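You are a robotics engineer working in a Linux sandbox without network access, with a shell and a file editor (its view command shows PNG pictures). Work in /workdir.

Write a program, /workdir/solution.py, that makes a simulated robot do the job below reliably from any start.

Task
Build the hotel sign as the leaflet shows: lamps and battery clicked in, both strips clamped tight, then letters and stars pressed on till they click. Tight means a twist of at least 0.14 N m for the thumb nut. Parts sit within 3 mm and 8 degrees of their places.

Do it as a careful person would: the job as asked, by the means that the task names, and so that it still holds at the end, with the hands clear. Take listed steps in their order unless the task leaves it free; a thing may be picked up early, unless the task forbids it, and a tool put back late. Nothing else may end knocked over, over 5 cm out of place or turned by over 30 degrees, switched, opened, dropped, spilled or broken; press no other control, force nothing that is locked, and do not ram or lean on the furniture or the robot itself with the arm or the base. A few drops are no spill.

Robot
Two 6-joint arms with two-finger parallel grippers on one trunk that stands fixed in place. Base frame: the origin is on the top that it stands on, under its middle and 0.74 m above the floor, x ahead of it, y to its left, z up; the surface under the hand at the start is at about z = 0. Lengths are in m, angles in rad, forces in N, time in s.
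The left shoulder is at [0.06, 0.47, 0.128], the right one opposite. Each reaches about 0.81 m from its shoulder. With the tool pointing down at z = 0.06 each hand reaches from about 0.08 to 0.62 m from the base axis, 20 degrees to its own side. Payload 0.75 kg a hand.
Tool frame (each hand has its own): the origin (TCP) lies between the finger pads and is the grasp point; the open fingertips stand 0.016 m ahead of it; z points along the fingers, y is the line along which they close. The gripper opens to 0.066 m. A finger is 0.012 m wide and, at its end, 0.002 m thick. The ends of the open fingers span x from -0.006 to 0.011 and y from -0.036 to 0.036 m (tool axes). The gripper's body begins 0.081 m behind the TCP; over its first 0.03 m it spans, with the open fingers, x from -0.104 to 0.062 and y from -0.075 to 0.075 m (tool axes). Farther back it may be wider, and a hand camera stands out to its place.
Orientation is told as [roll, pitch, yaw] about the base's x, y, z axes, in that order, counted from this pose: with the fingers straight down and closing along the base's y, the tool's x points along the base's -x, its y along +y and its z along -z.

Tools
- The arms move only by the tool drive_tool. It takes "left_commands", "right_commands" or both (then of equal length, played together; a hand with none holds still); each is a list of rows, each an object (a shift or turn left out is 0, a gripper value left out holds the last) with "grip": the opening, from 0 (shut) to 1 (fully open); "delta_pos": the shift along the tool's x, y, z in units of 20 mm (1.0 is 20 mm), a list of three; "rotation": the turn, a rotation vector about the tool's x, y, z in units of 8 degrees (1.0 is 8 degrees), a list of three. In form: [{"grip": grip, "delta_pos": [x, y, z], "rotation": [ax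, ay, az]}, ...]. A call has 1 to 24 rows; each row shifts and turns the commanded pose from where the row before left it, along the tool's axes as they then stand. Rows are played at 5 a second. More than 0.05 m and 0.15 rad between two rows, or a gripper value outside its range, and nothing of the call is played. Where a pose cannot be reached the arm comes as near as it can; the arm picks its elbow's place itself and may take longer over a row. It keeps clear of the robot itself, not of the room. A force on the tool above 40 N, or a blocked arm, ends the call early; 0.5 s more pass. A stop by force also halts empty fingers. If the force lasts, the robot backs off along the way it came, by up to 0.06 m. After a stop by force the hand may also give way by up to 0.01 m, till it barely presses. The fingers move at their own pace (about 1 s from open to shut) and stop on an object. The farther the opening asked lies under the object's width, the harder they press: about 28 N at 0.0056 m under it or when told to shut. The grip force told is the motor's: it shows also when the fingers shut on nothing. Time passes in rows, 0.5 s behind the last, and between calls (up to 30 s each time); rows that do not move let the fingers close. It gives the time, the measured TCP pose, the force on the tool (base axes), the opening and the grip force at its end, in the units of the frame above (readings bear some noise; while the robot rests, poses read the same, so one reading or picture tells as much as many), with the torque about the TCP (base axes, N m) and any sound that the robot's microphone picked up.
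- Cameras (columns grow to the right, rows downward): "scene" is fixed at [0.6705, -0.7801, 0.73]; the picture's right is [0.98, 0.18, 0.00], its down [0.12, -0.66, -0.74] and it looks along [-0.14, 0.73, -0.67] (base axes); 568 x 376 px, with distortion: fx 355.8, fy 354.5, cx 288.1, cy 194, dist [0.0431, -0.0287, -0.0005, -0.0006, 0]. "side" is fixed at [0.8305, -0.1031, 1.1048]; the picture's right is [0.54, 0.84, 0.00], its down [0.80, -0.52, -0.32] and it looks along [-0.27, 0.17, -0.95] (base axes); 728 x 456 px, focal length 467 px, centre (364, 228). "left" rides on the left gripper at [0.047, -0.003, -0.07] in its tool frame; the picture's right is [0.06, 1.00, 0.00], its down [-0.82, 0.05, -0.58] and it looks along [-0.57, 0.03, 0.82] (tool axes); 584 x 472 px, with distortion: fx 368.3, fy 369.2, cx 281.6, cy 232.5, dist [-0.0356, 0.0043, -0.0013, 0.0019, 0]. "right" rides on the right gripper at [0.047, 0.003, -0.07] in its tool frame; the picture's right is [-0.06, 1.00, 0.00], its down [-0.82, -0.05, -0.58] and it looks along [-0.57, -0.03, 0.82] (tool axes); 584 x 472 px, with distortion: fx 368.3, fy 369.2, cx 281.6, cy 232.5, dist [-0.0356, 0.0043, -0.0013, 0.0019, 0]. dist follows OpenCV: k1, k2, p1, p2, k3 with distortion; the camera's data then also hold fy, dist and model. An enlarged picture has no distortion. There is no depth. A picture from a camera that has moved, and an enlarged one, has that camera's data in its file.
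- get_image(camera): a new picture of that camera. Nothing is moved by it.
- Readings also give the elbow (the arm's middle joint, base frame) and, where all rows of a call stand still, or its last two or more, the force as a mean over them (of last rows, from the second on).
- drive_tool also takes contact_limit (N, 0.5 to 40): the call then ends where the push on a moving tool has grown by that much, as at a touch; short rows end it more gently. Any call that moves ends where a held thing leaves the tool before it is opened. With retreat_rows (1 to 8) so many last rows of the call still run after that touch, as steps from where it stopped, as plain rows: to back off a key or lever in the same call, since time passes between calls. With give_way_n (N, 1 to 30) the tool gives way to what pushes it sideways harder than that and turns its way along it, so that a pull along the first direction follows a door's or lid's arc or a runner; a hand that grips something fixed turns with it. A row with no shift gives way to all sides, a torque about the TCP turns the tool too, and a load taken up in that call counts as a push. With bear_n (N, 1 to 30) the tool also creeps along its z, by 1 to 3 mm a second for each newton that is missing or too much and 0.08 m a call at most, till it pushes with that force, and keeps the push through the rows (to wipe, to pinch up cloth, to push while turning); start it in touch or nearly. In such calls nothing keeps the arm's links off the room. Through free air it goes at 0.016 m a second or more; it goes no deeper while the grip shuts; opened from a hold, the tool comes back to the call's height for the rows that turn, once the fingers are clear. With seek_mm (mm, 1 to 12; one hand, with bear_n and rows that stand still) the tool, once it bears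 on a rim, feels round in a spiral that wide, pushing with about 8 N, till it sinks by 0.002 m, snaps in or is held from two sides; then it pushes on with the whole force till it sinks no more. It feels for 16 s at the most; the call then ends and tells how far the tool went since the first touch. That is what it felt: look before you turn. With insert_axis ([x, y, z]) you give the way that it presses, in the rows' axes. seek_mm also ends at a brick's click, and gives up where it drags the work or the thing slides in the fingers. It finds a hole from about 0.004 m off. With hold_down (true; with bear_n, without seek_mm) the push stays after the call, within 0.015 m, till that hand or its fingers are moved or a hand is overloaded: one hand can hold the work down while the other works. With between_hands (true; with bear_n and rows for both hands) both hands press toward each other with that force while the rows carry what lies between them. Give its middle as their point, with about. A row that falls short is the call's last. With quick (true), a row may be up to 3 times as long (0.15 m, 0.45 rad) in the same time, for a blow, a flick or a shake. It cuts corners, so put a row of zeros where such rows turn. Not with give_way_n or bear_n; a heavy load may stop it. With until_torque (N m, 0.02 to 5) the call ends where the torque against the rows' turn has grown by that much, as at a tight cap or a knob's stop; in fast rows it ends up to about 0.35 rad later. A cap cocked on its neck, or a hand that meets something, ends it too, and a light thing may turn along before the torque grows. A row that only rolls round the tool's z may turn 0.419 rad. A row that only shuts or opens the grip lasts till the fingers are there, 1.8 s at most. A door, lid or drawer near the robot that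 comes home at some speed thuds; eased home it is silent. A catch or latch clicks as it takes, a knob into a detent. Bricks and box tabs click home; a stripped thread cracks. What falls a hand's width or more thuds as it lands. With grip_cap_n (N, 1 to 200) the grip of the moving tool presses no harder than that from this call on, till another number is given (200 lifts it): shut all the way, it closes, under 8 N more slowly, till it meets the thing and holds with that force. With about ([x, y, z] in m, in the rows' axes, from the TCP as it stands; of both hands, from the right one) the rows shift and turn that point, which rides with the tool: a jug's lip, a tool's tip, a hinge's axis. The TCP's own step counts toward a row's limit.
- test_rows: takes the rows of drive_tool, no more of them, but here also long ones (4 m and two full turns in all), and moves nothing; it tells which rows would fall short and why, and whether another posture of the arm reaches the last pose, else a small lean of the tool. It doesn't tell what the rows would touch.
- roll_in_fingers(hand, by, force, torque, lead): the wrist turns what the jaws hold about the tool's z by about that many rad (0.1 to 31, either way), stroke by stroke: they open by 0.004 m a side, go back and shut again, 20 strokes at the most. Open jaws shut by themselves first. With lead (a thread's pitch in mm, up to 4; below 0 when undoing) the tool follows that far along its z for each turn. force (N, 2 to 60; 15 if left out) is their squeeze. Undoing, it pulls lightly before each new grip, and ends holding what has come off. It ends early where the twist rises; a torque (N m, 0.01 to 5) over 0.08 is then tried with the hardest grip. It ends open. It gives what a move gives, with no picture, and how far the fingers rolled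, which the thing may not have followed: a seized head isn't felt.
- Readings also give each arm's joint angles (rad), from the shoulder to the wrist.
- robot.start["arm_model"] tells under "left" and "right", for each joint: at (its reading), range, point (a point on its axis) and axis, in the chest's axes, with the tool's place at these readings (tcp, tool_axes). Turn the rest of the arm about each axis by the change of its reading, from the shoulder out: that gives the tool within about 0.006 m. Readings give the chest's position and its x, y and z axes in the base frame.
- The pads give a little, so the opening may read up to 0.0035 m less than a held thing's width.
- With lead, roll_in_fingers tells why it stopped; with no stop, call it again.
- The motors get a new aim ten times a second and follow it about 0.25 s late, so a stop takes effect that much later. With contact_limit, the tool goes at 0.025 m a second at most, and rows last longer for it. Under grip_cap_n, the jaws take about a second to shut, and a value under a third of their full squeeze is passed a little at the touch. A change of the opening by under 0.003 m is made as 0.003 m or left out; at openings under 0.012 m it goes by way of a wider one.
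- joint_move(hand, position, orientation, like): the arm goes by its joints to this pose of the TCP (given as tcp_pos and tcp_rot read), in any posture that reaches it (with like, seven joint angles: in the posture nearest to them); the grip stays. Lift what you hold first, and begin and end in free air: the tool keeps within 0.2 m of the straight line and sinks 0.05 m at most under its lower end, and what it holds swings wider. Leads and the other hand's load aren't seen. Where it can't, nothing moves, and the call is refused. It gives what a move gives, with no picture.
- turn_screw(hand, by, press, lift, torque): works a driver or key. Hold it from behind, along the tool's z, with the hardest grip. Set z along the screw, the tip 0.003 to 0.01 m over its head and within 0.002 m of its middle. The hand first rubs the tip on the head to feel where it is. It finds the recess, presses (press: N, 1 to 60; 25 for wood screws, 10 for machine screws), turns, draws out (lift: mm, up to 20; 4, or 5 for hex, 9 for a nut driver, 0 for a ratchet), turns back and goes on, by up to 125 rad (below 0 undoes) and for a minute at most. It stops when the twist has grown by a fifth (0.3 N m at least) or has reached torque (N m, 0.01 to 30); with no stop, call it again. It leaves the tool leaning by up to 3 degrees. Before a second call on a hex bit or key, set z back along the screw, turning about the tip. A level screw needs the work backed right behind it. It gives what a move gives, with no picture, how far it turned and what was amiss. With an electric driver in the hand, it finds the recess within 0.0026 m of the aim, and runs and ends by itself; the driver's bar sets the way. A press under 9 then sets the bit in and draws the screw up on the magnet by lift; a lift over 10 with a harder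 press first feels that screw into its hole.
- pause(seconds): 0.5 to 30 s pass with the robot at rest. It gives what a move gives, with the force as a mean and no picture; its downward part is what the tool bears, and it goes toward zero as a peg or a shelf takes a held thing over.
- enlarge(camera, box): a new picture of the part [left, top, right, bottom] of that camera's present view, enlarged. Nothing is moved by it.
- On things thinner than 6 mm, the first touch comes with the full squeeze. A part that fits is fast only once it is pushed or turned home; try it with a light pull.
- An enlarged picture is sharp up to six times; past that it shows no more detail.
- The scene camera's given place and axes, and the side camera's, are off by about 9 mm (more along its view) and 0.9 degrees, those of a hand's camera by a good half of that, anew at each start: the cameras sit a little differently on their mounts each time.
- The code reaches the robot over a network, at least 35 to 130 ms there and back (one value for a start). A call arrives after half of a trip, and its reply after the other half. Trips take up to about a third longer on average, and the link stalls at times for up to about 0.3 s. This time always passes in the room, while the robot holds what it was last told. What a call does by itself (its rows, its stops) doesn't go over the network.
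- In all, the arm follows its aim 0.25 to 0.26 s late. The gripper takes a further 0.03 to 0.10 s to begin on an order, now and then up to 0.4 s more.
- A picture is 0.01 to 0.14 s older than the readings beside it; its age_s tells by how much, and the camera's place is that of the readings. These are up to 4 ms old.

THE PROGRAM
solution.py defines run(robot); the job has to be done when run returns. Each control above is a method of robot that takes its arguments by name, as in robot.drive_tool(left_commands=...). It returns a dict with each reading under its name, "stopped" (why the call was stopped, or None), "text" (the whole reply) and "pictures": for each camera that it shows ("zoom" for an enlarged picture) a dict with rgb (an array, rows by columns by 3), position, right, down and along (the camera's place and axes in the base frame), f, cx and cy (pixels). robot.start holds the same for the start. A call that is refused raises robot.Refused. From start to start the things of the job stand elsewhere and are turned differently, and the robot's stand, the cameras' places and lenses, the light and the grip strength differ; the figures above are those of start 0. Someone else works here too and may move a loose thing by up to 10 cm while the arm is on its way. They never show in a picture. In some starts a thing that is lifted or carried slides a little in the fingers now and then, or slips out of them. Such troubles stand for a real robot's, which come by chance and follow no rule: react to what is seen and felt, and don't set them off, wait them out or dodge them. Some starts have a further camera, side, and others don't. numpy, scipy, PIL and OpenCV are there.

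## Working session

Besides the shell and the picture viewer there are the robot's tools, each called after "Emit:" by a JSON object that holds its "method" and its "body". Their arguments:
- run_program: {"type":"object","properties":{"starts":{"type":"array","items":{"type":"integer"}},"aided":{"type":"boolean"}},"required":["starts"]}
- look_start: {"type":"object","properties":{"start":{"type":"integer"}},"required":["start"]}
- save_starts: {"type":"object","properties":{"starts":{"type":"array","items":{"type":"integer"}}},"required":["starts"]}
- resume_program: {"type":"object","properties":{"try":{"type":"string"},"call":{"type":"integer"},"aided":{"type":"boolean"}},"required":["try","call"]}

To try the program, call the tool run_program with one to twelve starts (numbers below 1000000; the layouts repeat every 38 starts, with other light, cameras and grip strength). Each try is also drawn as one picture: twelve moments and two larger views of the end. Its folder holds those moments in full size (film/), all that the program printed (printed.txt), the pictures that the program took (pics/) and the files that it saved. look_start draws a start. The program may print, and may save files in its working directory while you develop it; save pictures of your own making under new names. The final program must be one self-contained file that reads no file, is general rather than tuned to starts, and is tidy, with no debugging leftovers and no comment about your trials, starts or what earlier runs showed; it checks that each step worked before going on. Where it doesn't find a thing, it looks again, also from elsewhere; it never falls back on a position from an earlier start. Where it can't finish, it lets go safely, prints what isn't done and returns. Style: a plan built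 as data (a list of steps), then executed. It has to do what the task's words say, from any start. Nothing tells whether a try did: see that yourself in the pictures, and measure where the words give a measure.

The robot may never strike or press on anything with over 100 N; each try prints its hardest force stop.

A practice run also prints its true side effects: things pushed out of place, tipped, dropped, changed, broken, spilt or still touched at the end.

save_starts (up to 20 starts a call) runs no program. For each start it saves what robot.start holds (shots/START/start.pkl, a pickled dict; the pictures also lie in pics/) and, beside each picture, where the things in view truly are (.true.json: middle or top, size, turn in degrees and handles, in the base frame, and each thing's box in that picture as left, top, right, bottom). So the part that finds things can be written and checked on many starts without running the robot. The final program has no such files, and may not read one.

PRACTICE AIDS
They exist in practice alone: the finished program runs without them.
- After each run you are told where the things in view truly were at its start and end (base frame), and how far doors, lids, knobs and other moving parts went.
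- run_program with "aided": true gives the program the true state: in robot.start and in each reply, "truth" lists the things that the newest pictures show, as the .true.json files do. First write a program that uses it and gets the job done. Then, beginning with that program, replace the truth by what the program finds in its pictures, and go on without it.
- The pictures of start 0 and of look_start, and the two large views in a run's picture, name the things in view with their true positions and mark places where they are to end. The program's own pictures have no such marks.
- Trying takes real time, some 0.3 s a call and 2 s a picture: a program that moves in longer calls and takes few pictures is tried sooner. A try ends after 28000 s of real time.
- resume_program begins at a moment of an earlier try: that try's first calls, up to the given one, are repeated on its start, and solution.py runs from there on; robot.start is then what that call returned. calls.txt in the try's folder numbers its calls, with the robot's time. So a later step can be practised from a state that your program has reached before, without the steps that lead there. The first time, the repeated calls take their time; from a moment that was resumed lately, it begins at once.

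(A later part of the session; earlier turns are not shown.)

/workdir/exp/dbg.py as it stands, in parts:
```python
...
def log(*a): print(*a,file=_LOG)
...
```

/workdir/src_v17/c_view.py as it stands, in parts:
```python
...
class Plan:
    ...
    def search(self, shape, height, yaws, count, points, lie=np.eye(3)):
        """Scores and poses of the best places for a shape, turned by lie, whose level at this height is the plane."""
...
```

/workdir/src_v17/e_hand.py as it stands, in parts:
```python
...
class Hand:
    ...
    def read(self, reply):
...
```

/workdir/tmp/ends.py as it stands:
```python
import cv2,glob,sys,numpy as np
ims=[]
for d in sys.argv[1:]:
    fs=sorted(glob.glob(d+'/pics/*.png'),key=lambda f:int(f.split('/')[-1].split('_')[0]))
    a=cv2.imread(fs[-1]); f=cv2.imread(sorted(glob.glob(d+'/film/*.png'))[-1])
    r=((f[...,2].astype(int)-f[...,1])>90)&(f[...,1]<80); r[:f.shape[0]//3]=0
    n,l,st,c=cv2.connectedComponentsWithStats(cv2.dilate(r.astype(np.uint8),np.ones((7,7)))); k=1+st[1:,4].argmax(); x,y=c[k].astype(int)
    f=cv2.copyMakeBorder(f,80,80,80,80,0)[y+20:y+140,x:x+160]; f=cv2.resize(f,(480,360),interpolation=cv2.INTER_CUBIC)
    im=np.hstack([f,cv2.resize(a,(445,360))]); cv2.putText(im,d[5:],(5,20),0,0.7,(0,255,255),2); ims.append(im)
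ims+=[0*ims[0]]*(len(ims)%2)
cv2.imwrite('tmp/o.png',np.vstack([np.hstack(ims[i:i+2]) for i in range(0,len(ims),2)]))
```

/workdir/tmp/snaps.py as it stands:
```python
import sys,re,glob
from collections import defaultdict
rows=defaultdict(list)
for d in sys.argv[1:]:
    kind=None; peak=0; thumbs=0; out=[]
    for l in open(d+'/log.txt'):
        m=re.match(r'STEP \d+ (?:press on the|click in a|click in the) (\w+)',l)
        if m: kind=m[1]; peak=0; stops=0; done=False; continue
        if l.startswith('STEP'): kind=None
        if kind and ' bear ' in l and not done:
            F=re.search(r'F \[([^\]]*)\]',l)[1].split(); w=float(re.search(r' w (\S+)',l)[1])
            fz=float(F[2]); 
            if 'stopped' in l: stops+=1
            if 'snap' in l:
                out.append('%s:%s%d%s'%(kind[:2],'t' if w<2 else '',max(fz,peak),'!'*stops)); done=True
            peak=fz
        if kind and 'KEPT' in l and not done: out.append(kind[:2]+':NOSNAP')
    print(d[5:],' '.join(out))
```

```bash
cd /workdir && export PYTHONPATH=$PYTHONPATH:.:tmp && python3 tmp/ends.py runs/038_start* && python3 tmp/snaps.py runs/038_start* ; for s in 61 65 71 76 87; do echo == $s; grep -n -B9 "TROUBLE" runs/038_start$s/log.txt | cut -c1-200 | grep -B9 "TROUBLE.*\(star\|left the\)"; done
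```

```text
038_start61 la:28 la:14 la:18 la:14 ba:25 H:30 O:16 T:26 E:29 L:24 st:23 st:14 st:21!
038_start62 la:18 la:22 la:16 la:22 ba:27 H:22 O:19 T:19 E:29 L:19 st:20 st:16 st:14
038_start64 la:28 la:27 la:15 la:13 ba:18 H:20 O:15 T:22 E:21 L:t22 st:21 st:t10 st:22
038_start65 la:14 la:24 la:14 la:23 ba:24 H:24 O:29 T:23 E:19 L:19 st:8 st:17 st:21
038_start69 la:22 la:22 la:19 la:17 ba:18 H:25 O:22 T:21 E:20 L:22 st:23 st:9 st:20
038_start71 la:15 la:21 la:23 la:17 ba:25 H:18 O:15 T:21 E:28 L:30 st:9 st:t24 st:13!
038_start76 la:15 la:24 la:28 la:15 ba:24 H:19 O:23 T:22 E:22 L:22 st:13 st:21! st:37
038_start87 la:23 la:23 la:25 la:17 ba:23 H:25 O:28 T:19 E:30 L:19 st:12 st:12 st:15
== 61
1125-     r jump #1088 t 1463.8 tip [425.3  -4.6 114.8] dq [ 782  843 -842  138 -227 2780] lag [  3   1 -26   3   5   4] F [ -8.9 -11.5  -2.4] Mz 0.02 w 47.9 0.0  
1126-     r grip #1089 t 1465.6 tip [424.5  -4.5 113.8] dq [ 1  2 -1  0  3  2] lag [  2  -1 -25   3   2   2] F [-5.  -5.4 -2.6] Mz -0.03 w 66.1 0.0  
1127-  thing 0.77 [428.7   8.4  30.4 -62.3   0.1] change [ 0.5 -1.6  3.6 -0.1  0.   0. ] v344
1128-     r glide #1091 t 1466.8 tip [427.    7.8  63.2] dq [  9  80  22   8 -92  -7] lag [ 6 -6  3 -1 -9  3] F [2.9 2.5 3.4] Mz 0.01 w 66.1 0.0  
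1129-  thing 0.69 [429.3   7.4  27.3 -61.9   2.2] change [ 1.1  0.1 -3.1 -0.6 -2.1  0.5] v345
1130-     r grip #1093 t 1468.2 tip [427.3   8.1  63.3] dq [ 0  0  0  0 -2  1] lag [ 6 -6  3 -1 -7  2] F [2.5 2.6 4. ] Mz 0.06 w 46.9 0.2  
1131-     r glide #1094 t 1469.3 tip [426.9   7.8  30.9] dq [ 11  44  20 -31 -40   4] lag [ 5 -6  0 -4 -4  4] F [1.3 1.1 2.9] Mz 0.03 w 46.9 0.0  
1132-     r grip #1095 t 1470.6 tip [426.8   8.5  29. ] dq [ 1  3  1  0 -5  0] lag [ 4 -9 -1 -4  1  4] F [1.6 1.2 5.4] Mz 0.08 w 31.8 32.7  
1133-     r glide #1096 t 1471.8 tip [425.    4.5  69.7] dq [ -1 -35 -73  -7 117  12] lag [ -4 -53 -14   1   5   2] F [ 3.4  3.8 -3. ] Mz 0.04 w 21.0 33.1  
1134:!!! TROUBLE in see_load the star has slipped v346
== 65
899-     l grip #889 t 1220.3 tip [532.1 407.6   6.3] dq [ 1 -2  2 -4 -4  0] lag [ 1 -4  4  0 -8  3] F [ 1.3  0.2 10.6] Mz -0.07 w 30.8 27.3  
900-     l glide #890 t 1221.6 tip [529.9 413.1  75.7] dq [  11 -100  -84   17  182  -24] lag [  5 -43 -12   0   4  -2] F [-0.6 -0.5 -4.7] Mz 0.04 w 30.8 27.3  
901-  load 0.81 K [ 3.1  2.9 18.5] v278
902-  onward 0.1 ([481, 126, 27, 124, 0], 'SEAT', 'lean', 7, 'elbow 1.03') tip [ 1.5 -2.6  3.1] firm [0.]
903-     l jump #894 t 1232.0 tip [476.1 130.3 112.7] dq [-669  133 -349  224  129 4428] lag [  1  -7 -11   0   4   4] F [-9.9  9.  -3. ] Mz 0.03 w 30.4 25.9  
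904-  sight 0.78 rel [ 3.3  3.2 85.7 -0.4  1.1 -2.9] K [ 5.8  3.1 16.9] case 0.81 [444.2  67.2  -0.  -92.    0.1] v279
905-     l glide #896 t 1234.0 tip [479.4 129.4  54.9] dq [   2   72   73    5 -121  -53] lag [ 2 -4 -2  3 -2 -7] F [ 0.  -1.5  4.5] Mz -0.01 w 30.4 25.9  
906-  sight 0.86 rel [-0.   0.  26.6  0.4  0.1 -0.3] K [ 5.8  3.1 17. ] case 0.73 [443.6  67.7  -0.3 -91.9   0.3] v280
907-     l glide #898 t 1235.4 tip [479.1 130.   42.8] dq [ -3  12  23   9 -34 -15] lag [-2 -4  1  3 -4 -1] F [ 1.  -0.9  3.9] Mz 0.02 w 21.8 1.9  
908:!!! TROUBLE in see_load the star has slipped v281
== 71
1303-     r glide #1273 t 1727.4 tip [ 542.4 -141.2   39.4] dq [ -2   0  44  14 -61  -6] lag [ -3 -50   6   3  -7  -7] F [11.   8.4 -0.7] Mz 0.03 w 30.9 25.1  
1304-  sight 0.81 rel [ 0.1  0.1 10.6 -0.7  0.3 -0.1] K [ 3.4  2.  18.2] case 0.69 [510.3 -81.9  -0.2 -91.1   0.4] v351
1305-     r sink #1275 t 1729.5 tip [ 541.3 -142.1   35.6] dq [ 0  5  5  0 -4  0] lag [-3  8  1  3 -3 -7] F [-4.7 -2.4 11.1] Mz 0.01 w 31.3 25.6  
1306-  sight 0.82 rel [-0.3 -1.   6.9 -0.9  0.1 -0. ] K [ 3.5  2.1 18. ] case 0.68 [510.  -82.   -0.1 -91.2   0.3] v352
1307-     r bear #1277 t 1731.7 tip [ 541.3 -142.1   37.2] dq [ 0 -2  0  0  0  0] lag [ 0 14  7 -2  3  0] F [ 1.9  1.  14.6] Mz 0.01 w 31.3 25.2  
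1308-     r bear #1278 t 1733.1 tip [ 541.7 -142.5   37.2] dq [ 0  2 -4 -3  4  0] lag [-1 27 11 -2  6  0] F [-6.2 -3.8 15.4] Mz -0.02 w 30.9 25.0  
1309-     r bear #1279 t 1734.7 tip [ 540.6 -146.    29.3] dq [ -4  11   4   0   3 -20] lag [ 3 41 17 -3 14 18] F [ 3.9  1.9 19.9] Mz 0.33 w 25.8 25.5  
1310-     r bear #1280 t 1736.1 tip [ 540.4 -145.1   28.7] dq [  0  -9  21   5 -26  -7] lag [  0 -21  -4   0   0   0] F [-4.2 -3.2 -1.7] Mz 0.2 w 25.5 25.5 stopped in row 4 (right hand): the force on 
1311-     r bear #1281 t 1737.6 tip [ 540.2 -145.6   29.2] dq [ 0 -2  2 -2  0  0] lag [  0 -12   4   2  -7  22] F [3.3 1.5 4.8] Mz 0.31 w 25.5 24.8  
1312:!!! TROUBLE in see_load the star has slipped v353
1313-     r grip #1282 t 1738.5 tip [ 540.  -145.3   29.2] dq [0 0 0 2 0 0] lag [  0 -12   4   0  -7  22] F [3.1 2.  6.4] Mz 0.32 w 25.5 25.5  
1314-     r glide #1283 t 1739.7 tip [ 529.8 -150.5   38. ] dq [  2   4 -49  -2 119  -2] lag [  -5 -100  -18   -2   -3    9] F [  4.9   6.2 -15.3] Mz 0.13 w 21.1 25.0  
1315-  onward 1.7 ([300, -420, 0, 20, 0], 'REST', 'lean', 14, 'elbow 2.30') tip [-2.2  0.4  2.4] firm [0.]
1316-     r glide #1284 t 1740.8 tip [ 528.4 -153.2   69.9] dq [  0 -25 -65  -9 103   7] lag [ -3 -48 -11   6   0   0] F [-0.9  0.6 -4.9] Mz 0.03 w 21.1 25.4  
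1317-     r jump #1285 t 1743.2 tip [ 298.5 -431.3   78.9] dq [ -651  -965  1330   245  -215 -1435] lag [ -5 -25   7   6  -6  -8] F [7.1 0.4 1.3] Mz 0.06 w 21.1 25.0  
1318:!!! TROUBLE in put the star has slipped v354
== 76
929-     l glide #920 t 1248.0 tip [470.7 304.3  39.1] dq [ -12   30   93  -18 -124   -3] lag [-4 -3  4 -3 -7 -3] F [2.4 0.5 3.3] Mz -0.09 w 66.0 0.1  
930-  thing 0.67 [469.2 305.8   1.    7.8   1. ] change [ 0.1 -0.2 -6.1 -0.4  0.9 -0.4] v284
931-     l grip #922 t 1249.3 tip [469.6 303.1  37.4] dq [-2  1  5 -3 -5  0] lag [-2 -4 -1  0 -2 -3] F [1.1 0.1 3.1] Mz -0.06 w 46.9 0.0  
932-     l glide #923 t 1250.5 tip [470.6 303.8   5.7] dq [  6  55  24 -14 -67  36] lag [ 1  0 -1 -3 -2  2] F [ 0.5 -0.8  5.2] Mz -0.11 w 47.1 0.1  
933-     l grip #924 t 1251.6 tip [470.7 303.1   6.1] dq [ 1  1 -2 -5  2  2] lag [ 0 -1  1  2 -4  0] F [-2.2  0.9  7.2] Mz -0.04 w 32.7 32.4  
934-     l glide #925 t 1253.2 tip [478.  310.1  76.2] dq [  16  -75 -125   19  197  -38] lag [  5 -42 -10  -2   2   3] F [-2.4  0.2 -5.5] Mz 0.09 w 32.7 32.7  
935-  load 0.76 K [ 1.8  1.7 19.3] v285
936-  onward 0.4 ([501, 53, 27, 114, 0], 'SEAT', 'lean', 18, 'elbow 0.88') tip [ 0.4 -2.   4.2] firm [0.]
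937-     l jump #927 t 1259.4 tip [505.7 156.8  98. ] dq [-359   81 -231  197 -183 2623] lag [  0 -22  -4   0   0   0] F [-5.5  2.7 -2.8] Mz 0.06 w 0.0 25.7 stopped in row 24 (left hand): the held thi
938:!!! TROUBLE in enter the arm was stopped on its way: stopped in row 24 (left hand): the held thing left the tool; the commanded pose is now the measured one v286
== 87
910-     l grip #886 t 1213.0 tip [575.3 322.6  36.3] dq [-2  3  0  5 -2 -4] lag [ -1 -14   3  -3  -2   1] F [-4.2  1.4  1. ] Mz 0.04 w 46.6 0.0  
911-     l glide #887 t 1213.9 tip [577.  322.5   9.9] dq [ 20  21  61 -56 -89  61] lag [  2 -13  19  -6 -17   7] F [ 2.8 -0.8  3.7] Mz -0.04 w 46.6 0.0  
912-     l inch #888 t 1214.9 tip [576.8 322.2   9.2] dq [ 1 -2  7 -5 -7  2] lag [ -1 -26   8   0  -5   4] F [10.  -2.3  4. ] Mz 0.01 w 46.2 0.0  
913-     l inch #889 t 1215.9 tip [575.3 322.4   8.6] dq [ 0 -1  4  0  2  0] lag [  0 -27   4   0   6  -2] F [11.3 -1.9  2.4] Mz 0.06 w 46.9 0.7  
914-     l grip #890 t 1217.0 tip [574.4 323.2   8.4] dq [ 2 -2  5 -2  0 -2] lag [ -2 -25  -1   2   6   0] F [12.5 -2.1  3.8] Mz -0.02 w 30.3 33.1  
915-     l glide #891 t 1218.4 tip [575.1 334.7  69.9] dq [  21  -56 -106    9  166  -31] lag [  0 -40 -36   2  19  -6] F [-1.1  0.2 -5.2] Mz 0.0 w 30.3 33.5  
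916-  load 0.91 K [ 4.   2.2 20. ] v285
917-  onward 3.0 ([538, 355, 5, 100, 0], 'REST', 'lean', 15, 'elbow 1.46') tip [ 2.5 -0.9  4.2] firm [inf]
918-     l jump #893 t 1220.6 tip [530.4 366.9  78.8] dq [   -2  -389   621    91  -475 -1257] lag [ -1 -42   2  -1  -4  -3] F [10.5 -1.3 -0.3] Mz 0.0 w 21.1 32.7  
919:!!! TROUBLE in put the star has slipped v286
--
998-  thing 0.69 [540.7 347.    9.5  36.4   0.6] change [-0.5  0.4 -0.8  0.5 -0.3  0.2] v308
999-     l grip #964 t 1293.5 tip [543.7 347.8  40.6] dq [-1  4 -4 -4 -4  9] lag [  0  -4 -12  -2   0   0] F [-6.7  1.5  1. ] Mz 0.07 w 46.9 0.0  
1000-     l glide #965 t 1294.4 tip [542.  347.   13.2] dq [ -9  47  33 -30 -80  35] lag [ 3  2 -5 -6  3  9] F [2.4 0.4 3. ] Mz -0.08 w 46.9 0.1  
1001-     l inch #966 t 1295.5 tip [543.7 348.1  12.6] dq [ -2   2   0  14 -12 -11] lag [  2 -21  -5  -3   2   7] F [ 2.9 -0.1 -0.5] Mz -0.05 w 46.9 0.1  
1002-     l grip #967 t 1296.7 tip [543.2 348.1  12.9] dq [ 0 -2  2  0  0  0] lag [  2 -19  -7  -3   2   7] F [ 0.6 -0.3 -0. ] Mz 0.04 w 31.6 32.5  
1003-     l glide #968 t 1298.0 tip [530.7 355.3  75.3] dq [  16 -150  -12   82  155  -89] lag [  3 -40   4   9   3  -8] F [ 8.6 -2.5 -1.3] Mz 0.06 w 31.6 32.8  
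1004-  load 0.73 K [-1.4  1.7 20.5] v309
1005-  onward 0.9 ([448, -13, 27, -18, 0], 'SEAT', 'lean', 28, 'elbow 0.80') tip [ 2.9 -1.5  6.8] firm [0.]
1006-     l jump #970 t 1299.9 tip [516.  112.7  96.1] dq [-403  333 -618  -12  387   70] lag [-197  118 -284  -15  170   39] F [11.8 -6.2 -0.1] Mz -0.06 w 0.0 24.0 stopped (left hand): the held thing
1007:!!! TROUBLE in enter the arm was stopped on its way: stopped (left hand): the held thing left the tool; the commanded pose is now the measured one v310
```

View /workdir/tmp/o.png

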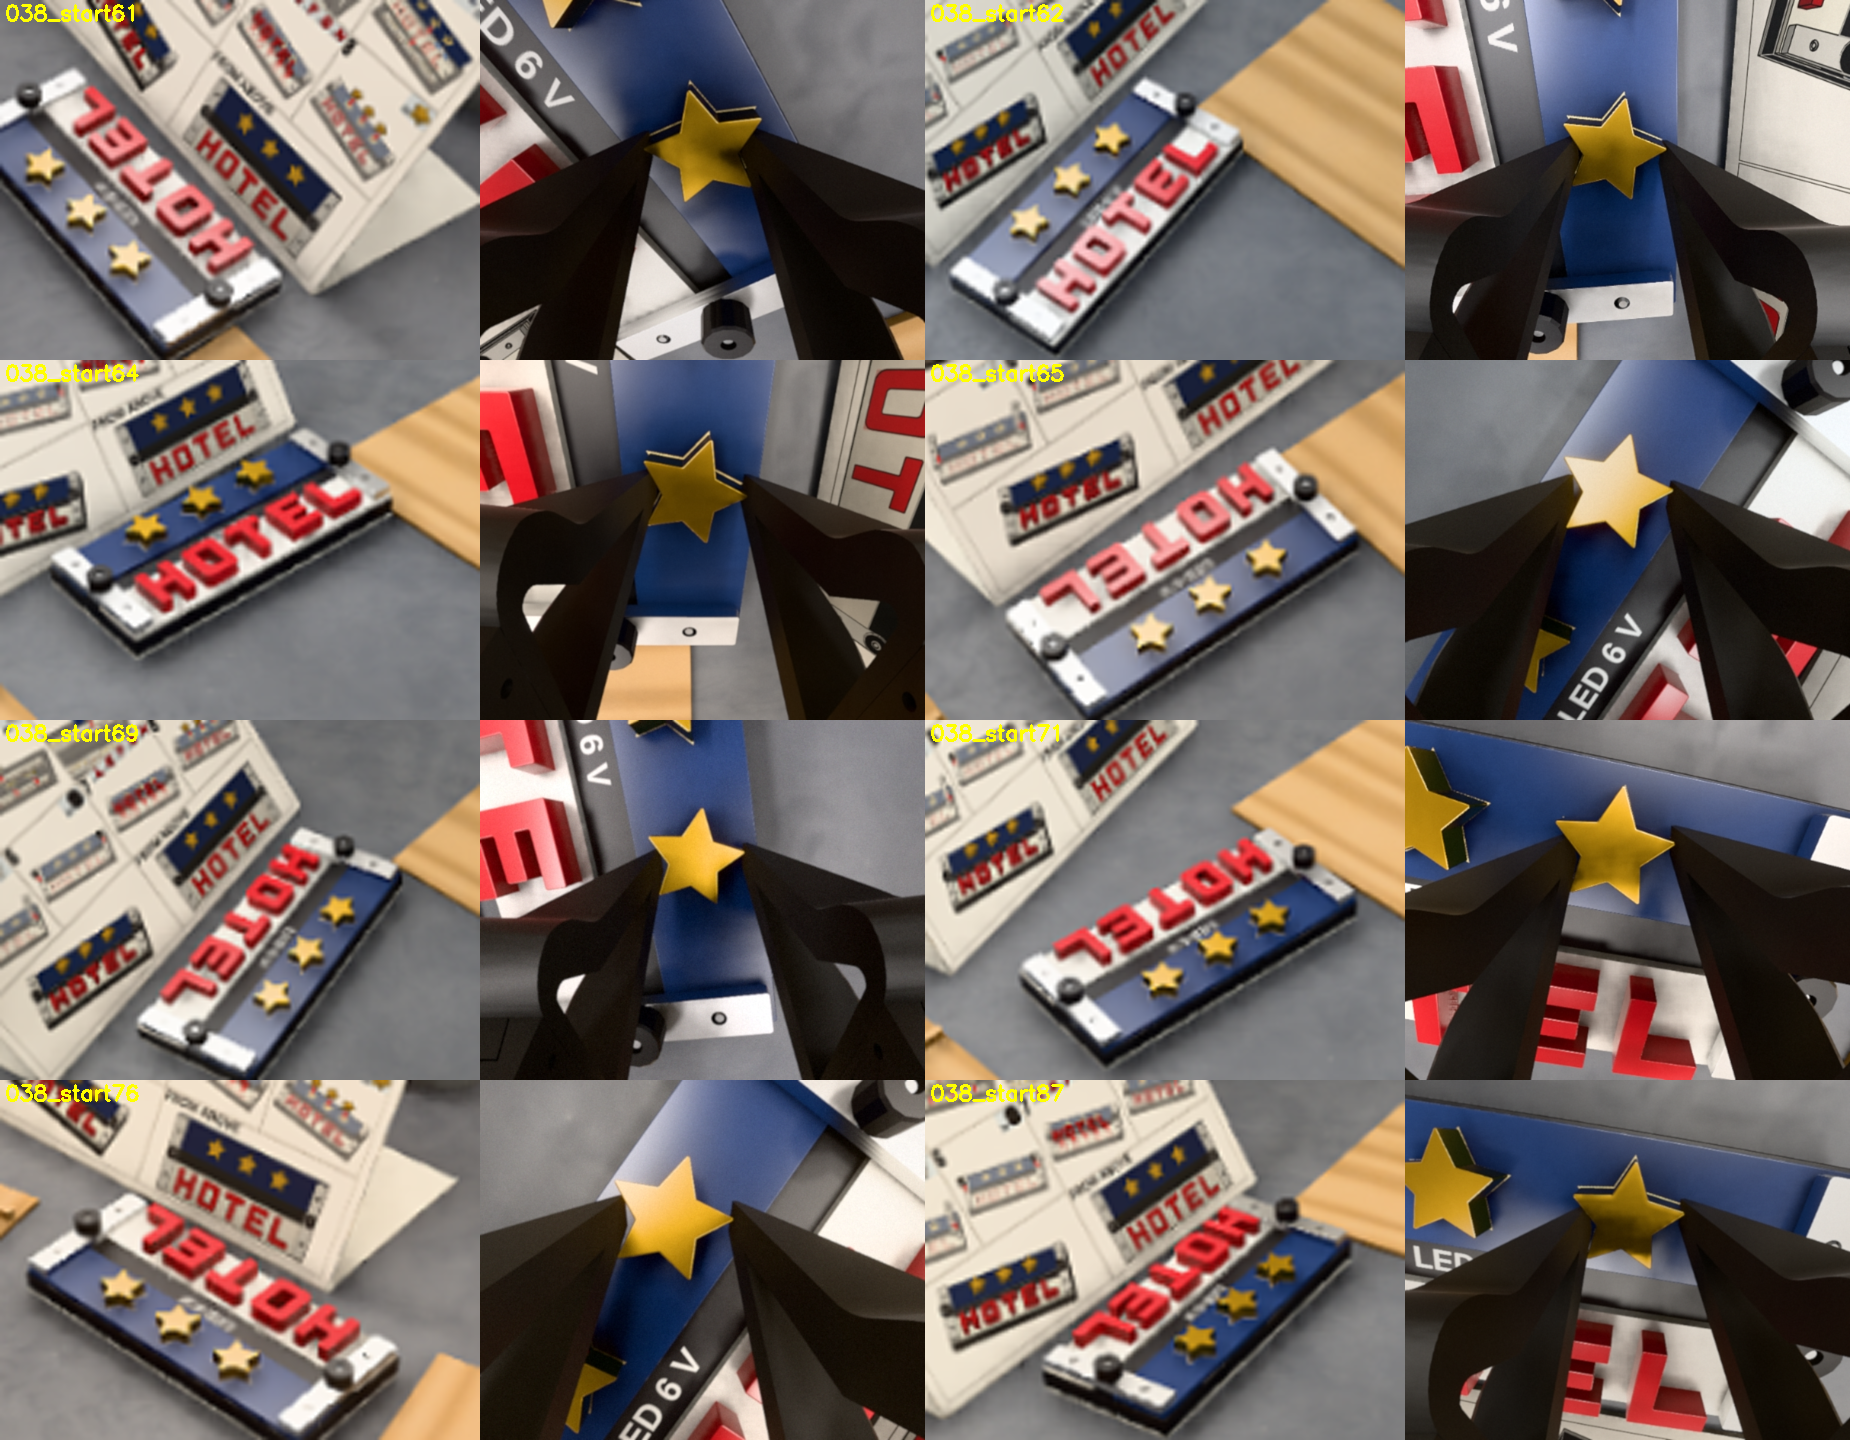

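```bash
cd /workdir && awk '/^STEP 2 /,/^STEP 6 /' runs/038_start71/log.txt | grep -v "jump\|thing\|route" | cut -c1-260 | tail -75; sed -n 1305,1316p runs/038_start71/log.txt | cut -c100-420; ls runs/038_start71 | grep -v "^v\|^step"
```

```text
  sight 0.81 rel [-0.8  0.2 13.4  0.5  0.5  0.3] K [ 5.5  0.1 21.3] case 0.69 [ 489.8  -90.    -0.1 -104.8    0. ] v062
     r inch #233 t 295.5 tip [ 438.  -153.7   25.5] dq [ 0  0  0 -5 -2  0] lag [  0 -24  -7   2  -5   6] F [3.4 2.  0.1] Mz 0.03 w 17.3 25.0  
  sight 0.81 rel [-0.4  0.8 13.5  0.5  0.3  0.4] K [ 5.5  0.1 21.3] case 0.68 [ 490.1  -90.    -0.  -104.8    0.1] v063
     r inch #235 t 297.0 tip [ 437.9 -153.7   25.5] dq [0 0 0 0 0 5] lag [  0 -24  -7   6  -7   5] F [-0.3 -0.9 -1. ] Mz 0.08 w 17.3 25.2  
  sight 0.81 rel [-0.5  0.8 13.6  0.5  0.3  0.1] K [ 5.5  0.1 21.3] case 0.68 [ 490.   -90.    -0.1 -104.7    0.1] v064
     r inch #237 t 298.5 tip [ 437.9 -153.6   25.7] dq [0 0 0 0 0 0] lag [  0 -24  -7   5  -8   5] F [-2.9 -2.  -1. ] Mz 0.06 w 17.3 25.1  
  sight 0.82 rel [-0.9  0.9 13.9  0.4  0.4  0.1] K [ 5.5  0.1 21.3] case 0.68 [ 489.9  -90.2   -0.1 -104.7    0. ] v065
     r sink #239 t 300.3 tip [ 438.3 -153.1   19.3] dq [ 1 15 -2 -2 -7 10] lag [-1  6 -5  7 -1 -5] F [-8.5 -8.   7.5] Mz 0.0 w 17.3 24.5  
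  sight 0.81 rel [-0.4  0.4  5.7  0.   0.  -0.3] K [ 5.4  0.2 21.4] case 0.68 [ 490.8  -89.6    0.3 -104.8    0. ] v066
     r bear #241 t 302.2 tip [ 437.2 -153.5   16.6] dq [0 2 2 2 0 0] lag [ 0  2  4 -4  1  0] F [3.4 3.2 9.8] Mz 0.02 w 17.3 25.3  
     r bear #242 t 303.8 tip [ 437.2 -152.9   13.6] dq [  4   2   8  -7 -16   0] lag [-2 16  8  0  6  0] F [ 4.   3.7 13.9] Mz 0.05 w 17.3 24.5  
     r bear #243 t 305.5 tip [ 437.9 -153.4   12.1] dq [-2  2  2  1 -5 -1] lag [ 1 39 11  0  1  1] F [-1.9 -1.7 23.4] Mz -0.02 w 17.3 24.8  [('heard', 'snap')]
     r bear #244 t 307.5 tip [ 437.2 -153.9   11.1] dq [0 1 2 0 0 1] lag [  0 -16  -3   0   0  -1] F [2.4 2.  2.4] Mz -0.01 w 17.3 24.7  
     r grip #245 t 308.6 tip [ 437.2 -153.9   11.1] dq [0 0 0 0 0 0] lag [  0 -16  -3   0   0  -1] F [1.8 1.8 0.2] Mz -0.02 w 25.2 0.0  
     r glide #246 t 310.0 tip [ 433.9 -158.1   75.6] dq [ -2 -99 -65  -7 162   9] lag [ -4 -39 -18  -1   8   2] F [-0.5 -0.2 -4.9] Mz -0.05 w 25.2 0.1  
  KEPT lamp [ 76.  -35.    6.2   0.    0. ] v067
STEP 5 click in a lamp call 246 t 310.0 cpu 62 MB 245
     l grip #249 t 314.9 tip [368.1 254.   88.9] dq [-2  5 -3 -4  4 -2] lag [  0  -4 -11  -5   3   1] F [-8.7  4.5 -0.7] Mz 0.03 w 66.0 0.0  
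     l glide #251 t 316.2 tip [341.  250.6  37.2] dq [ -29   14  174  -19 -173   16] lag [-6  1  0 -6 -2  3] F [ 1.4 -0.6  2.9] Mz -0.04 w 66.0 0.1  
     l glide #253 t 317.4 tip [341.5 250.2   8.5] dq [  0  60  11  -2 -57  26] lag [-6 -3  2 -6 -2 -1] F [ 0.9 -0.3  2.7] Mz -0.09 w 57.1 0.1  
     l grip #254 t 319.4 tip [340.4 249.7   7. ] dq [-2  3  2 -1 -2  0] lag [-4 -6  0 -5  0 -1] F [1.8 0.1 5.1] Mz -0.1 w 41.1 24.7  
     l glide #255 t 320.9 tip [359.7 253.9  72.9] dq [  26  -59 -147   14  206  -45] lag [  1   1 -22   0  10  -3] F [-9.   3.4 -0.2] Mz 0.06 w 41.1 25.0  
  load 0.89 K [-0.8 -0.  19.4] v070
  onward 6.5 ([505, -37, 22, -105, 0], 'REST', 'lean', 32, 'elbow 0.49') tip [0.  2.  5.9] firm [0.2]
     l glide #261 t 331.2 tip [505.9 -36.7  34.5] dq [ 26 158 -45   2 -97  -8] lag [  1  -1 -14   2   7   0] F [ 1.2 -2.4  3.4] Mz 0.05 w 41.1 25.0  
     l glide #262 t 332.3 tip [506.6 -37.1  28.3] dq [  0   0  24   9 -30 -14] lag [ -3   8 -12   1   4  -1] F [-1.6  1.7  6.7] Mz 0.1 w 41.1 24.7  
     l grip #263 t 333.4 tip [504.5 -39.1  24.6] dq [-4  6  0  0 -4  0] lag [  1   2 -12   1   8  -1] F [-0.3 -1.1  5.9] Mz 0.04 w 56.8 0.0  
     l glide #264 t 334.6 tip [495.2 -35.9  72.2] dq [-10 -79  -7 -14  84  28] lag [ -4 -57   1   2   9  -4] F [ 11.8 -15.9  -1.2] Mz -0.08 w 57.1 0.1  
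     r grip #267 t 341.4 tip [496.1 -62.  112. ] dq [ 2  2 -6  2 -3  9] lag [  1  -8 -11   3   0   2] F [-8.1 -6.4 -0.8] Mz -0.07 w 66.0 0.1  
     r glide #269 t 342.6 tip [502.8 -37.3  55.9] dq [ 29 141 -59  16 -68  -7] lag [  5  -5 -18   4  -5  -3] F [-8.3 -6.8  1. ] Mz 0.09 w 66.0 0.0  
     r grip #271 t 344.1 tip [503.2 -35.4  56.1] dq [ 2  3 -5  1 -2  0] lag [  3  -8 -13   3  -3  -3] F [-8.9 -7.   0.3] Mz 0.07 w 32.6 0.0  
     r glide #272 t 345.1 tip [503.6 -36.9  29.1] dq [  0  34  29  14 -53 -30] lag [ 3 -7 -1  5 -4 -5] F [2.2 0.6 3.3] Mz 0.08 w 32.6 0.2  
     r inch #273 t 346.2 tip [503.3 -36.6  29.5] dq [ 0  0 -1  2  2  0] lag [  0 -24 -22   3  11   6] F [-5.2 -4.7 -2.6] Mz -0.09 w 32.6 0.0  
     r inch #274 t 347.2 tip [504.7 -35.3  32.7] dq [  0   1 -12  -2   7   4] lag [  0 -25 -15   5   8   4] F [-5.5 -5.4 -1.8] Mz -0.13 w 32.6 0.0  
     r grip #275 t 348.2 tip [504.7 -35.3  32.7] dq [0 0 0 0 0 0] lag [  0 -25 -15   5   8   4] F [-2.5 -2.  -0.2] Mz -0.03 w 17.3 24.9  
     r glide #276 t 349.4 tip [502.3 -42.9  69.2] dq [ -9 -64 -13 -28  79  38] lag [ -1 -47  -7  -6  10   9] F [10.3  7.9 -2.3] Mz -0.08 w 17.3 25.0  
  load 0.88 K [-3.3 -0.1 23.6] v073
  onward 4.5 ([300, -420, 0, 0, 0], 'REST', 'lean', 33, 'elbow 1.84') tip [-1.8  0.1 10.8] firm [inf]
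     r glide #281 t 355.2 tip [ 299.8 -421.5   24.6] dq [   5   73  174    0 -223  -16] lag [ 6 -1  6  6 -7  0] F [1.4 0.5 2.9] Mz 0.01 w 17.3 24.9  
     r inch #282 t 356.3 tip [ 296.7 -420.2   24.6] dq [-1  2  4  9  7 -9] lag [  1 -26   2   3   3   2] F [ 2.8  1.3 -2. ] Mz -0.01 w 17.3 24.7  
     r glide #283 t 357.7 tip [ 298.  -421.    11.4] dq [  0  28  10  -4 -45   4] lag [ 7  2  2 -2 -9  8] F [ 3.4 -0.4  9.5] Mz 0.0 w 17.3 24.9  
     r grip #284 t 358.7 tip [ 298.3 -420.5    9.7] dq [  3   0   4  -1 -11   5] lag [ 4  2 -2 -1  2  3] F [ 1.9 -0.3  5.2] Mz -0.01 w 33.3 0.0  
     r glide #285 t 360.2 tip [ 317.9 -421.8   77. ] dq [  -9  -93 -144   -9  225    7] lag [  0 -34 -11   2   7   8] F [-0.1  0.3 -5.1] Mz -0.02 w 33.3 0.0  
     r grip #287 t 362.4 tip [ 320.7 -420.6   80.6] dq [ 3 -4  2  0 -5  5] lag [  2 -29   1  -1  -1   1] F [ 8.   0.9 -1. ] Mz -0.02 w 66.0 0.0  
     r glide #289 t 363.8 tip [ 300.2 -421.6   36. ] dq [   7   26  141    1 -168    0] lag [ 2  0  6  7 -4 -4] F [ 1.6 -0.1  3.2] Mz 0.04 w 66.0 0.0  
     r grip #291 t 365.2 tip [ 299.4 -420.8   34.2] dq [ 2  2  5  2 -7  0] lag [ 0 -2  1  5  3 -4] F [ 2.1 -0.3  3.2] Mz 0.04 w 33.0 0.0  
     r glide #292 t 366.3 tip [ 299.  -421.2    8.1] dq [  0  56  28   0 -87  -5] lag [-4  0  1  5 -5 -7] F [1.5 0.7 2.8] Mz 0.03 w 33.0 0.0  
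     r grip #293 t 367.5 tip [ 298.5 -421.3    6.4] dq [ 0  2  4  0 -7 -4] lag [-4 -2 -3  5  2 -3] F [2.3 0.7 5.5] Mz 0.02 w 17.3 24.6  
     r glide #294 t 368.9 tip [ 317.  -422.    75.2] dq [  -9  -96 -148   -7  238    9] lag [  0 -37 -12  -1   8   4] F [ 0.3  0.3 -5.2] Mz -0.01 w 17.3 24.8  
  load 0.82 K [-0.1  0.  19.7] v076
  onward 2.8 ([532, -69, 6, -105, 0], 'SEAT', 'lean', 29, 'elbow 0.94') tip [-1.6 -0.   5.6] firm [0.]
  sight 0.88 rel [24.9  0.6 82.   1.   0.8 -0.1] K [-0.2 -0.  19.9] case 0.82 [ 491.6  -89.    -0.1 -104.6    0.3] v077
     r glide #299 t 374.7 tip [532.9 -69.3  32.2] dq [ 29 145 -59   8 -61   3] lag [  5  -6 -18  -1   0   8] F [-10.7  -6.7   0. ] Mz 0.13 w 17.3 24.9  
  sight 0.88 rel [ 1.4  0.2 22.4 -0.3  0.2  0.1] K [-0.2  0.  20. ] case 0.79 [ 490.9  -89.7   -0.2 -104.6    0.1] v078
     r glide #301 t 375.9 tip [533.7 -69.2  23. ] dq [  2  17   5  -3 -21   0] lag [ 4 -7  3 -2 -4 -4] F [1.4 1.3 2.8] Mz 0.04 w 17.3 25.3  
  sight 0.86 rel [ 1.4  1.1  9.7 -0.3  0.  -0.1] K [-0.1  0.  19.9] case 0.79 [ 491.2  -89.3    0.3 -104.6    0.1] v079
     r inch #303 t 377.4 tip [532.7 -67.7  19.7] dq [  0   2   7  14  -9 -10] lag [  0 -24  -4   0   2  -1] F [3.5 3.  1.1] Mz 0.03 w 17.3 24.8  
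  sight 0.92 rel [ 0.  -0.6  8.7 -0.6  0.3  0. ] K [-0.2  0.  19.9] case 0.79 [ 491.6  -89.4   -0.2 -104.6    0. ] v080
     r inch #305 t 378.9 tip [533.  -67.8  20.3] dq [ 0  0  0 -2  0 -2] lag [  0 -22  -4  -3  -5  -1] F [-3.5 -1.4  0.2] Mz -0.02 w 17.3 25.4  
  sight 0.92 rel [ 0.3 -0.2  8.5 -0.4 -0.   0.1] K [-0.2  0.  19.9] case 0.79 [ 491.4  -89.4   -0.1 -104.6    0.1] v081
     r inch #307 t 380.4 tip [534.3 -67.4  20.9] dq [ 0  0  0  0 -7 -2] lag [  0 -22  -4   4  -1   1] F [-2.9 -0.9  0.8] Mz -0.04 w 17.3 25.1  
  sight 0.84 rel [-0.3  1.1  9.  -0.2  0.8  0.1] K [-0.1  0.  19.8] case 0.82 [ 491.4  -89.1    0.1 -104.6    0.1] v082
     r inch #309 t 381.8 tip [534.4 -67.4  21. ] dq [0 0 0 0 0 7] lag [  0 -22  -4   5   8  -1] F [2.2 2.4 0.2] Mz -0.08 w 17.3 24.8  
  sight 0.92 rel [-0.2  1.1  8.7 -0.3  0.5 -0.3] K [-0.1  0.  19.9] case 0.79 [ 491.4  -89.1    0.  -104.6    0.1] v083
     r inch #311 t 383.3 tip [533.7 -67.2  20.9] dq [ 0  0  0  3  2 -9] lag [  0 -22  -4   3   7  -1] F [ 1.1  1.7 -0.8] Mz -0.09 w 17.3 24.7  
  sight 0.91 rel [-0.4  0.4  8.6 -0.3  0.3  0.2] K [-0.2  0.  19.9] case 0.77 [ 491.3  -89.2    0.  -104.6    0.1] v084
     r sink #313 t 385.0 tip [533.4 -67.5  18.9] dq [ 0  2  2  0 -2  0] lag [ 0  3 -6  3  9 -1] F [1.7 0.8 6.6] Mz 0.05 w 17.3 25.4  
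  sight 0.93 rel [ 0.   0.4  6.8 -0.4  0.2  0.1] K [-0.2  0.  19.9] case 0.80 [ 491.1  -89.2   -0.1 -104.5    0.1] v085
     r bear #315 t 387.1 tip [532.9 -68.1  16.2] dq [ 0  2  5  0 -5 -7] lag [  0  11   3 -14   8   7] F [ 2.1  2.6 11.5] Mz 0.02 w 17.3 24.7  
     r bear #316 t 388.7 tip [532.8 -67.6  13.4] dq [  4   1   7  -8 -14   2] lag [ -2  31  11 -20  16   1] F [ 6.   4.7 17.4] Mz 0.08 w 17.3 25.0  [('heard', 'snap')]
     r bear #317 t 390.8 tip [533.1 -67.4  12.9] dq [ 0  2 -2  0  0  0] lag [  0 -13   2   0   0   0] F [-5.  -3.4  2.3] Mz -0.13 w 17.3 25.0  
     r grip #318 t 391.9 tip [532.1 -67.5  12.2] dq [ 0 -2  7  5 -4 -2] lag [  0 -11  -5  -5   4   2] F [2.1 0.8 6. ] Mz 0.05 w 24.5 0.0  
     r glide #319 t 393.3 tip [527.4 -83.5  68.5] dq [ -21 -108    2  -23  114   34] lag [ -1 -46  -5  -5   8   5] F [ 9.6  7.6 -1.9] Mz -0.06 w 25.2 0.0  
  KEPT lamp [-30.   35.    6.2   0.    0. ] v086
STEP 6 set the case within reach call 319 t 393.3 cpu 68 MB 245
] F [-4.7 -2.4 11.1] Mz 0.01 w 31.3 25.6  
1.2   0.3] v352
] F [ 1.9  1.  14.6] Mz 0.01 w 31.3 25.2  
] F [-6.2 -3.8 15.4] Mz -0.02 w 30.9 25.0  
 14 18] F [ 3.9  1.9 19.9] Mz 0.33 w 25.8 25.5  
   0   0   0] F [-4.2 -3.2 -1.7] Mz 0.2 w 25.5 25.5 stopped in row 4 (right hand): the force on the tool passed its limit at 43 N (the readings are from after the stop); the commanded pose is now the measured one 
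-7  22] F [3.3 1.5 4.8] Mz 0.31 w 25.5 24.8  

] F [3.1 2.  6.4] Mz 0.32 w 25.5 25.5  
 -18   -2   -3    9] F [  4.9   6.2 -15.3] Mz 0.13 w 21.1 25.0  
.]
1   6   0   0] F [-0.9  0.6 -4.9] Mz 0.03 w 21.1 25.4  
calls.txt
film
film.png
log.txt
pics
printed.txt
solution.py
world.pkl
```

```bash
cd /workdir && sed -n 1,135p src/h_plan.py
```

```text
# ---------------------------------------------------------------- choosing grips and ways

def either_height(*grips):
    return [(x, y, z, way, width, dislike + extra) for x, y, way, width, dislike in grips
            for z, extra in ((5, 0), (7, 0.3))]


# Where the fingertips go (mm), the direction in which they close (degrees), the width, the dislike.
STRIP_GRIPS = [(0, 0, -3, 90, 50, 0), (0, 0, 0.3, 90, 50, 1)]
CASE_GRIPS = [(x, 0, 12, 90, 26, 0) for x in (-105, -55, 0, 55, 105)] \
    + [(x, y, 13, 0, 21, 0.3) for x in (-131.5, 131.5) for y in (-ROW, ROW)]
GRIPS = {
    "lamp": either_height((0, 0, 90, 18, 0), (0, 0, 0, 42, 0.2)),
    "battery": either_height((0, 0, 90, 28, 0), (0, 0, 0, 56, 0.3)),
    "letter strip": STRIP_GRIPS,
    "star strip": STRIP_GRIPS,
    "bar": [(0, 0, -2.5, 0, 20, 0), (0, 0, -0.5, 0, 20, 0.4), (0, 0, 1.5, 0, 20, 0.8)],
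    "nut": [(0, 0, 4, way, 22, 0) for way in range(0, 180, 30)],
    "H": either_height((0, 0, 0, 34, 0), (-12, 0, 90, 40, 2), (12, 0, 90, 40, 2)),
    "O": either_height((0, 0, 0, 34, 0), (0, 0, 90, 40, 0.1)),
    "T": either_height((0, 0, 90, 40, 0), (0, 0, 0, 10, 0.2)),
    "E": either_height((-10, 0, 90, 40, 0), (-2.5, 0, 0, 29, 0.6)),
    "L": either_height((-11, 0, 90, 40, 0), (-12, 2, 0, 10, 0.2)),
    "star": [(3 * math.cos(way * DEG), 3 * math.sin(way * DEG), z, way, 32, dislike)
             for way in range(90, 450, 72) for z, dislike in ((3.5, 0), (5, 0.4))],
}
LAID = RAILED + ("nut",)
LEANS = np.array([0, 8, 15, 22, 28, 33, 37, 40, 43, 46, 55, 62, 70, 80, 90])
WOBBLES = np.array([(4, 3), (4, -3), (-4, 3), (-4, -3)]) * DEG
RELAY, DRAG = 1.5, 2.0
STRIDE, FOOTING = 0.015, 0.13
OUTLINE = Shape(14).mark(box(-142, 142, -61, 61), 15, ANY).solid(box(0, 1, 0, 1), 0).done().point
SPIN, NUT_GRIP = np.arange(-2.8, 2.81, 0.2), 7.5 * MM


def holds_of(grips, most=46):
    """Frames of the tool on a thing, with the width and the dislike of each."""
    x, y, z, way, width, dislike = np.array(grips, float).T
    leans = LEANS[LEANS <= most] * DEG
    k, flip, lean = every(np.arange(len(x)), (-90, 90), np.r_[-leans[1:], leans])
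    T = tool_at(stack(x[k], y[k], z[k] + 4 * np.abs(np.sin(lean))) * MM, (way[k] + flip) * DEG, lean)
    return shifted(T, T[:, :3, 2] * (3.5 * MM, 3.5 * MM, 0)), width[k] * MM, dislike[k]


def firmness(kind, holds, slack=0.0):
    """How little these holds are liked for setting a thing in; infinite where they aren't a proper grip."""
    x, y, z, way, _, dislike = np.array(GRIPS[kind], float).T
    pad = apply(holds, [TIP - UP * 3.5 * MM])[:, 0] / MM
    closing = np.c_[np.cos(way * DEG), np.sin(way * DEG), 0 * way]
    if kind == "nut":
        square, aside = np.abs(holds[:, 2:3, 1]) < 0.1, np.linalg.norm(pad[:, :2], axis=1, keepdims=True) + 0 * x
    else:
        square = np.abs(holds[:, :3, 1] @ closing.T) > math.cos((7 + slack) * DEG)
        aside = np.abs((pad[:, :1] - x) * closing[:, 1] - (pad[:, 1:2] - y) * closing[:, 0])
    along, higher = aside < 5.5 + slack + 8 * (kind in RAILED), np.abs(pad[:, 2:] - 3.2 - z)
    return np.where(square & along & (higher < 3.2 + slack / 2 + 2.3 * (kind in LAID)), dislike, np.inf).min(1)


def sticking_out(holds):
    """How far the fingertips stand out below a thing with each of these holds."""
    return np.maximum(-apply(holds, np.array(FINGER[:2]) * MM)[..., 2].min(-1), 0)


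def turns_of(kind):
    fold = SYMMETRY.get(kind, 1)
    return flat(0, 0, 0, np.arange(fold) * TURN / fold)


def rocks_of(shape, angle):
    """Ways to set a thing down on an edge, tilted by this angle, from where it falls flat by itself."""
    rocks = frame(np.array([turn(a) for turn in (rx, ry) for a in (-angle, angle)]))
    rocks = rocks[np.ptp(apply(rocks, shape.point)[..., 2], axis=1) < shape.top + 0.025][:4 if angle else 1]
    return grounded(shape, rocks)


def onto(base, step):
    """Poses in the plane, as x, y and yaw, that lie at these steps from a base."""
    c, s = np.cos(base[..., 2]), np.sin(base[..., 2])
    return base + stack(c * step[..., 0] - s * step[..., 1], s * step[..., 0] + c * step[..., 1], step[..., 2])


def drags_of(grips):
    """Where the case goes, step by step, when it is dragged by each grip in each direction. The grip
    can't twist it against its friction, so it is given the turn that it takes by itself."""
    x, y = np.array(grips)[:, None, :2].transpose(2, 0, 1) * MM
    dx, dy = STRIDE * np.cos(np.arange(16) * TURN / 16), STRIDE * np.sin(np.arange(16) * TURN / 16)
    turn = (x * dy - y * dx) / (FOOTING ** 2 + x ** 2 + y ** 2)
    poses = [np.zeros(turn.shape + (3,))]
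    for _ in range(15):
        poses.append(onto(poses[-1], onto(stack(x + dx, y + dy, turn), stack(-x, -y, 0.0))))
    return np.stack(poses[1:], 2)


def apart(A, B):
    """How far the ends of the case lie from each other in these two poses."""
    ends = np.array([(-END, 0, 0), (END, 0, 0)]) * MM
    return np.linalg.norm(apply(A, ends) - apply(B, ends), axis=-1).max(-1)


def cheapest(cost, sort, count):
    """The indices of so many of the lowest finite costs of each sort."""
    order = [i for i in np.argsort(cost) if np.isfinite(cost[i])]
    return [i for like in np.unique(sort) for i in [k for k in order if sort[k] == like][:count]]


def longest_run(good):
    edges = np.flatnonzero(np.diff(np.r_[0, good, 0])).reshape(-1, 2)
    return slice(*max(edges, key=np.ptp, default=(0, 0)))


def reach(hand, T, opening, relief, height=CLEAR):
    """How awkward it is to come down to these poses of the tool."""
    lean = np.arccos(np.clip(-T[..., 2, 2], -1, 1)) / (30 * DEG)
    cost = relief.cost(hand, T, opening) + lean ** 2 * np.where(T[..., 2, 0] < 0, 0.7, 0.35)
    cost += 2 * np.abs(T[..., 2, 1])
    reached = np.isfinite(cost)
    cost[reached] += 0.3 * relief.cost(hand, above(T[reached], height), OPEN)
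    return cost


class Ease:
    """A table of how awkward it is for a hand to grip at each place, for each direction in which the
    fingers close, and to turn a nut there. Only the leaflet counts as being in the way."""

    CORNER, CELL, FINE, WORST = np.array([0.225, -0.5]), 0.025, 4, 9.0

    def __init__(self, hand, leaflets):
        x, y, way, lean = np.meshgrid(np.arange(22), np.arange(41), np.arange(24) * 15 * DEG,
                                      np.array([0, -15, 15, -28, 28, -37, 35]) * DEG, indexing="ij", sparse=True)
        relief, R = Relief(leaflets), tool_at((0, 0, 0), way + TURN / 4, lean)
        tips = stack(x, y, 0) * self.CELL + np.r_[self.CORNER, 0.025]
        cost = np.array([reach(hand, shifted(R[0], row), 45 * MM, relief) for row in tips])
        upright = cost[..., 0]
```

```bash
cd /workdir && cat > tmp/u4.py <<'E'
import re,glob,sys,math,collections
import numpy as np
def nums(s): return [float(x) for x in s.replace('-',' -').split()]
rows=[]; tot=collections.Counter(); bad=collections.Counter()
for f in sorted(glob.glob('runs/03[012578]_start*/log.txt')+glob.glob('runs/02[89]_start*/log.txt')):
    L=open(f).read().split('\n'); kind=None; cur=None
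    for i,l in enumerate(L):
        if l.startswith('STEP'):
            kind=l.split(' call')[0].split()[-1]
        if l.startswith('  load'):
            K=nums(re.search(r'K \[(.*?)\]',l).group(1)); tot[kind]+=1
            cur=dict(f=f.split('/')[1],K=K,out='ok',kind=kind,i=i); rows.append(cur)
            m=re.search(r"'(SEAT|REST)', 'lean', (-?\d+).*tip \[(.*?)\] firm \[(.*?)\]",L[i+1])
            if m: cur.update(to=m.group(1),lean=int(m.group(2)),tip=nums(m.group(3)),firm=m.group(4))
        if 'KEPT' in l: cur=None
        if 'TROUBLE' in l and ('slip' in l or 'left the' in l or 'slid' in l):
            bad[kind]+=1
            if cur: cur['out']=l[12:60]+' +%d'%(i-cur['i']); cur=None
            elif kind=='star': print('at pick',f,l[:70])
print({k:(bad[k],tot[k]) for k in tot})
S=[r for r in rows if r['kind']=='star' and 'tip' in r]
for r in S:
    if r['out']!='ok': print(r['f'],r['K'],r['to'],r['lean'],r['tip'],r['firm'],r['out'])
z=np.array([r['tip'][2] for r in S]); b=np.array([r['out']!='ok' for r in S]); K=np.array([r['K'] for r in S])
for lo,hi in ((-5,2),(2,3),(3,4),(4,5),(5,6),(6,20)): m=(z>=lo)&(z<hi); print('z',lo,hi,m.sum(),b[m].sum())
for lo,hi in ((-9,-1),(-1,1),(1,3),(3,5),(5,7),(7,20)): m=(K[:,0]>=lo)&(K[:,0]<hi); print('Kx',lo,hi,m.sum(),b[m].sum())
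E
python3 tmp/u4.py
```

```text
at pick runs/029_start17/log.txt !!! TROUBLE in see_load the star has slipped out of the fingers v419
at pick runs/032_start74/log.txt !!! TROUBLE in pick the star has slipped v314
at pick runs/038_start71/log.txt !!! TROUBLE in put the star has slipped v354
{'lamp': (0, 301), 'battery': (0, 74), 'strip': (3, 130), 'bar': (2, 177), 'nut': (0, 145), 'H': (0, 76), 'O': (0, 91), 'T': (2, 94), 'E': (1, 81), 'L': (3, 107), 'star': (14, 262)}
028_start8 [-2.1, 2.6, 23.3] REST 32 [-2.5, 1.6, 9.7] inf in see_load the star has slipped out of the fing +18
030_start27 [2.4, -3.0, 20.0] SEAT 18 [-2.7, 1.0, 4.8] 0. in see_load the star has slipped v292 +5
030_start31 [4.6, 2.9, 19.2] REST -8 [1.8, -2.3, 3.7] 0. in pick the star has slipped v296 +18
032_start67 [4.3, 2.6, 19.5] SEAT 12 [2.6, -1.3, 3.8] 0. in enter the arm was stopped on its way: stopped +3
037_start54 [1.6, -2.9, 17.6] REST 14 [3.1, -1.2, 2.7] 0. in see_load the star has slipped v301 +18
038_start61 [2.7, -2.5, 15.9] REST 15 [-0.6, -2.6, 0.7] 0. in see_load the star has slipped v346 +18
038_start65 [3.1, 2.9, 18.5] SEAT 7 [1.5, -2.6, 3.1] 0. in see_load the star has slipped v281 +7
038_start71 [3.2, 2.2, 19.3] SEAT 13 [-2.4, 0.5, 3.7] 0. in see_load the star has slipped v353 +15
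038_start76 [1.8, 1.7, 19.3] SEAT 18 [0.4, -2.0, 4.2] 0. in enter the arm was stopped on its way: stopped +3
038_start87 [4.0, 2.2, 20.0] REST 15 [2.5, -0.9, 4.2] inf in put the star has slipped v286 +3
038_start87 [-1.4, 1.7, 20.5] SEAT 28 [2.9, -1.5, 6.8] 0. in enter the arm was stopped on its way: stopped +3
z -5 2 31 1
z 2 3 28 1
z 3 4 40 4
z 4 5 43 3
z 5 6 26 0
z 6 20 94 2
Kx -9 -1 51 2
Kx -1 1 55 0
Kx 1 3 85 4
Kx 3 5 57 5
Kx 5 7 12 0
Kx 7 20 2 0
```

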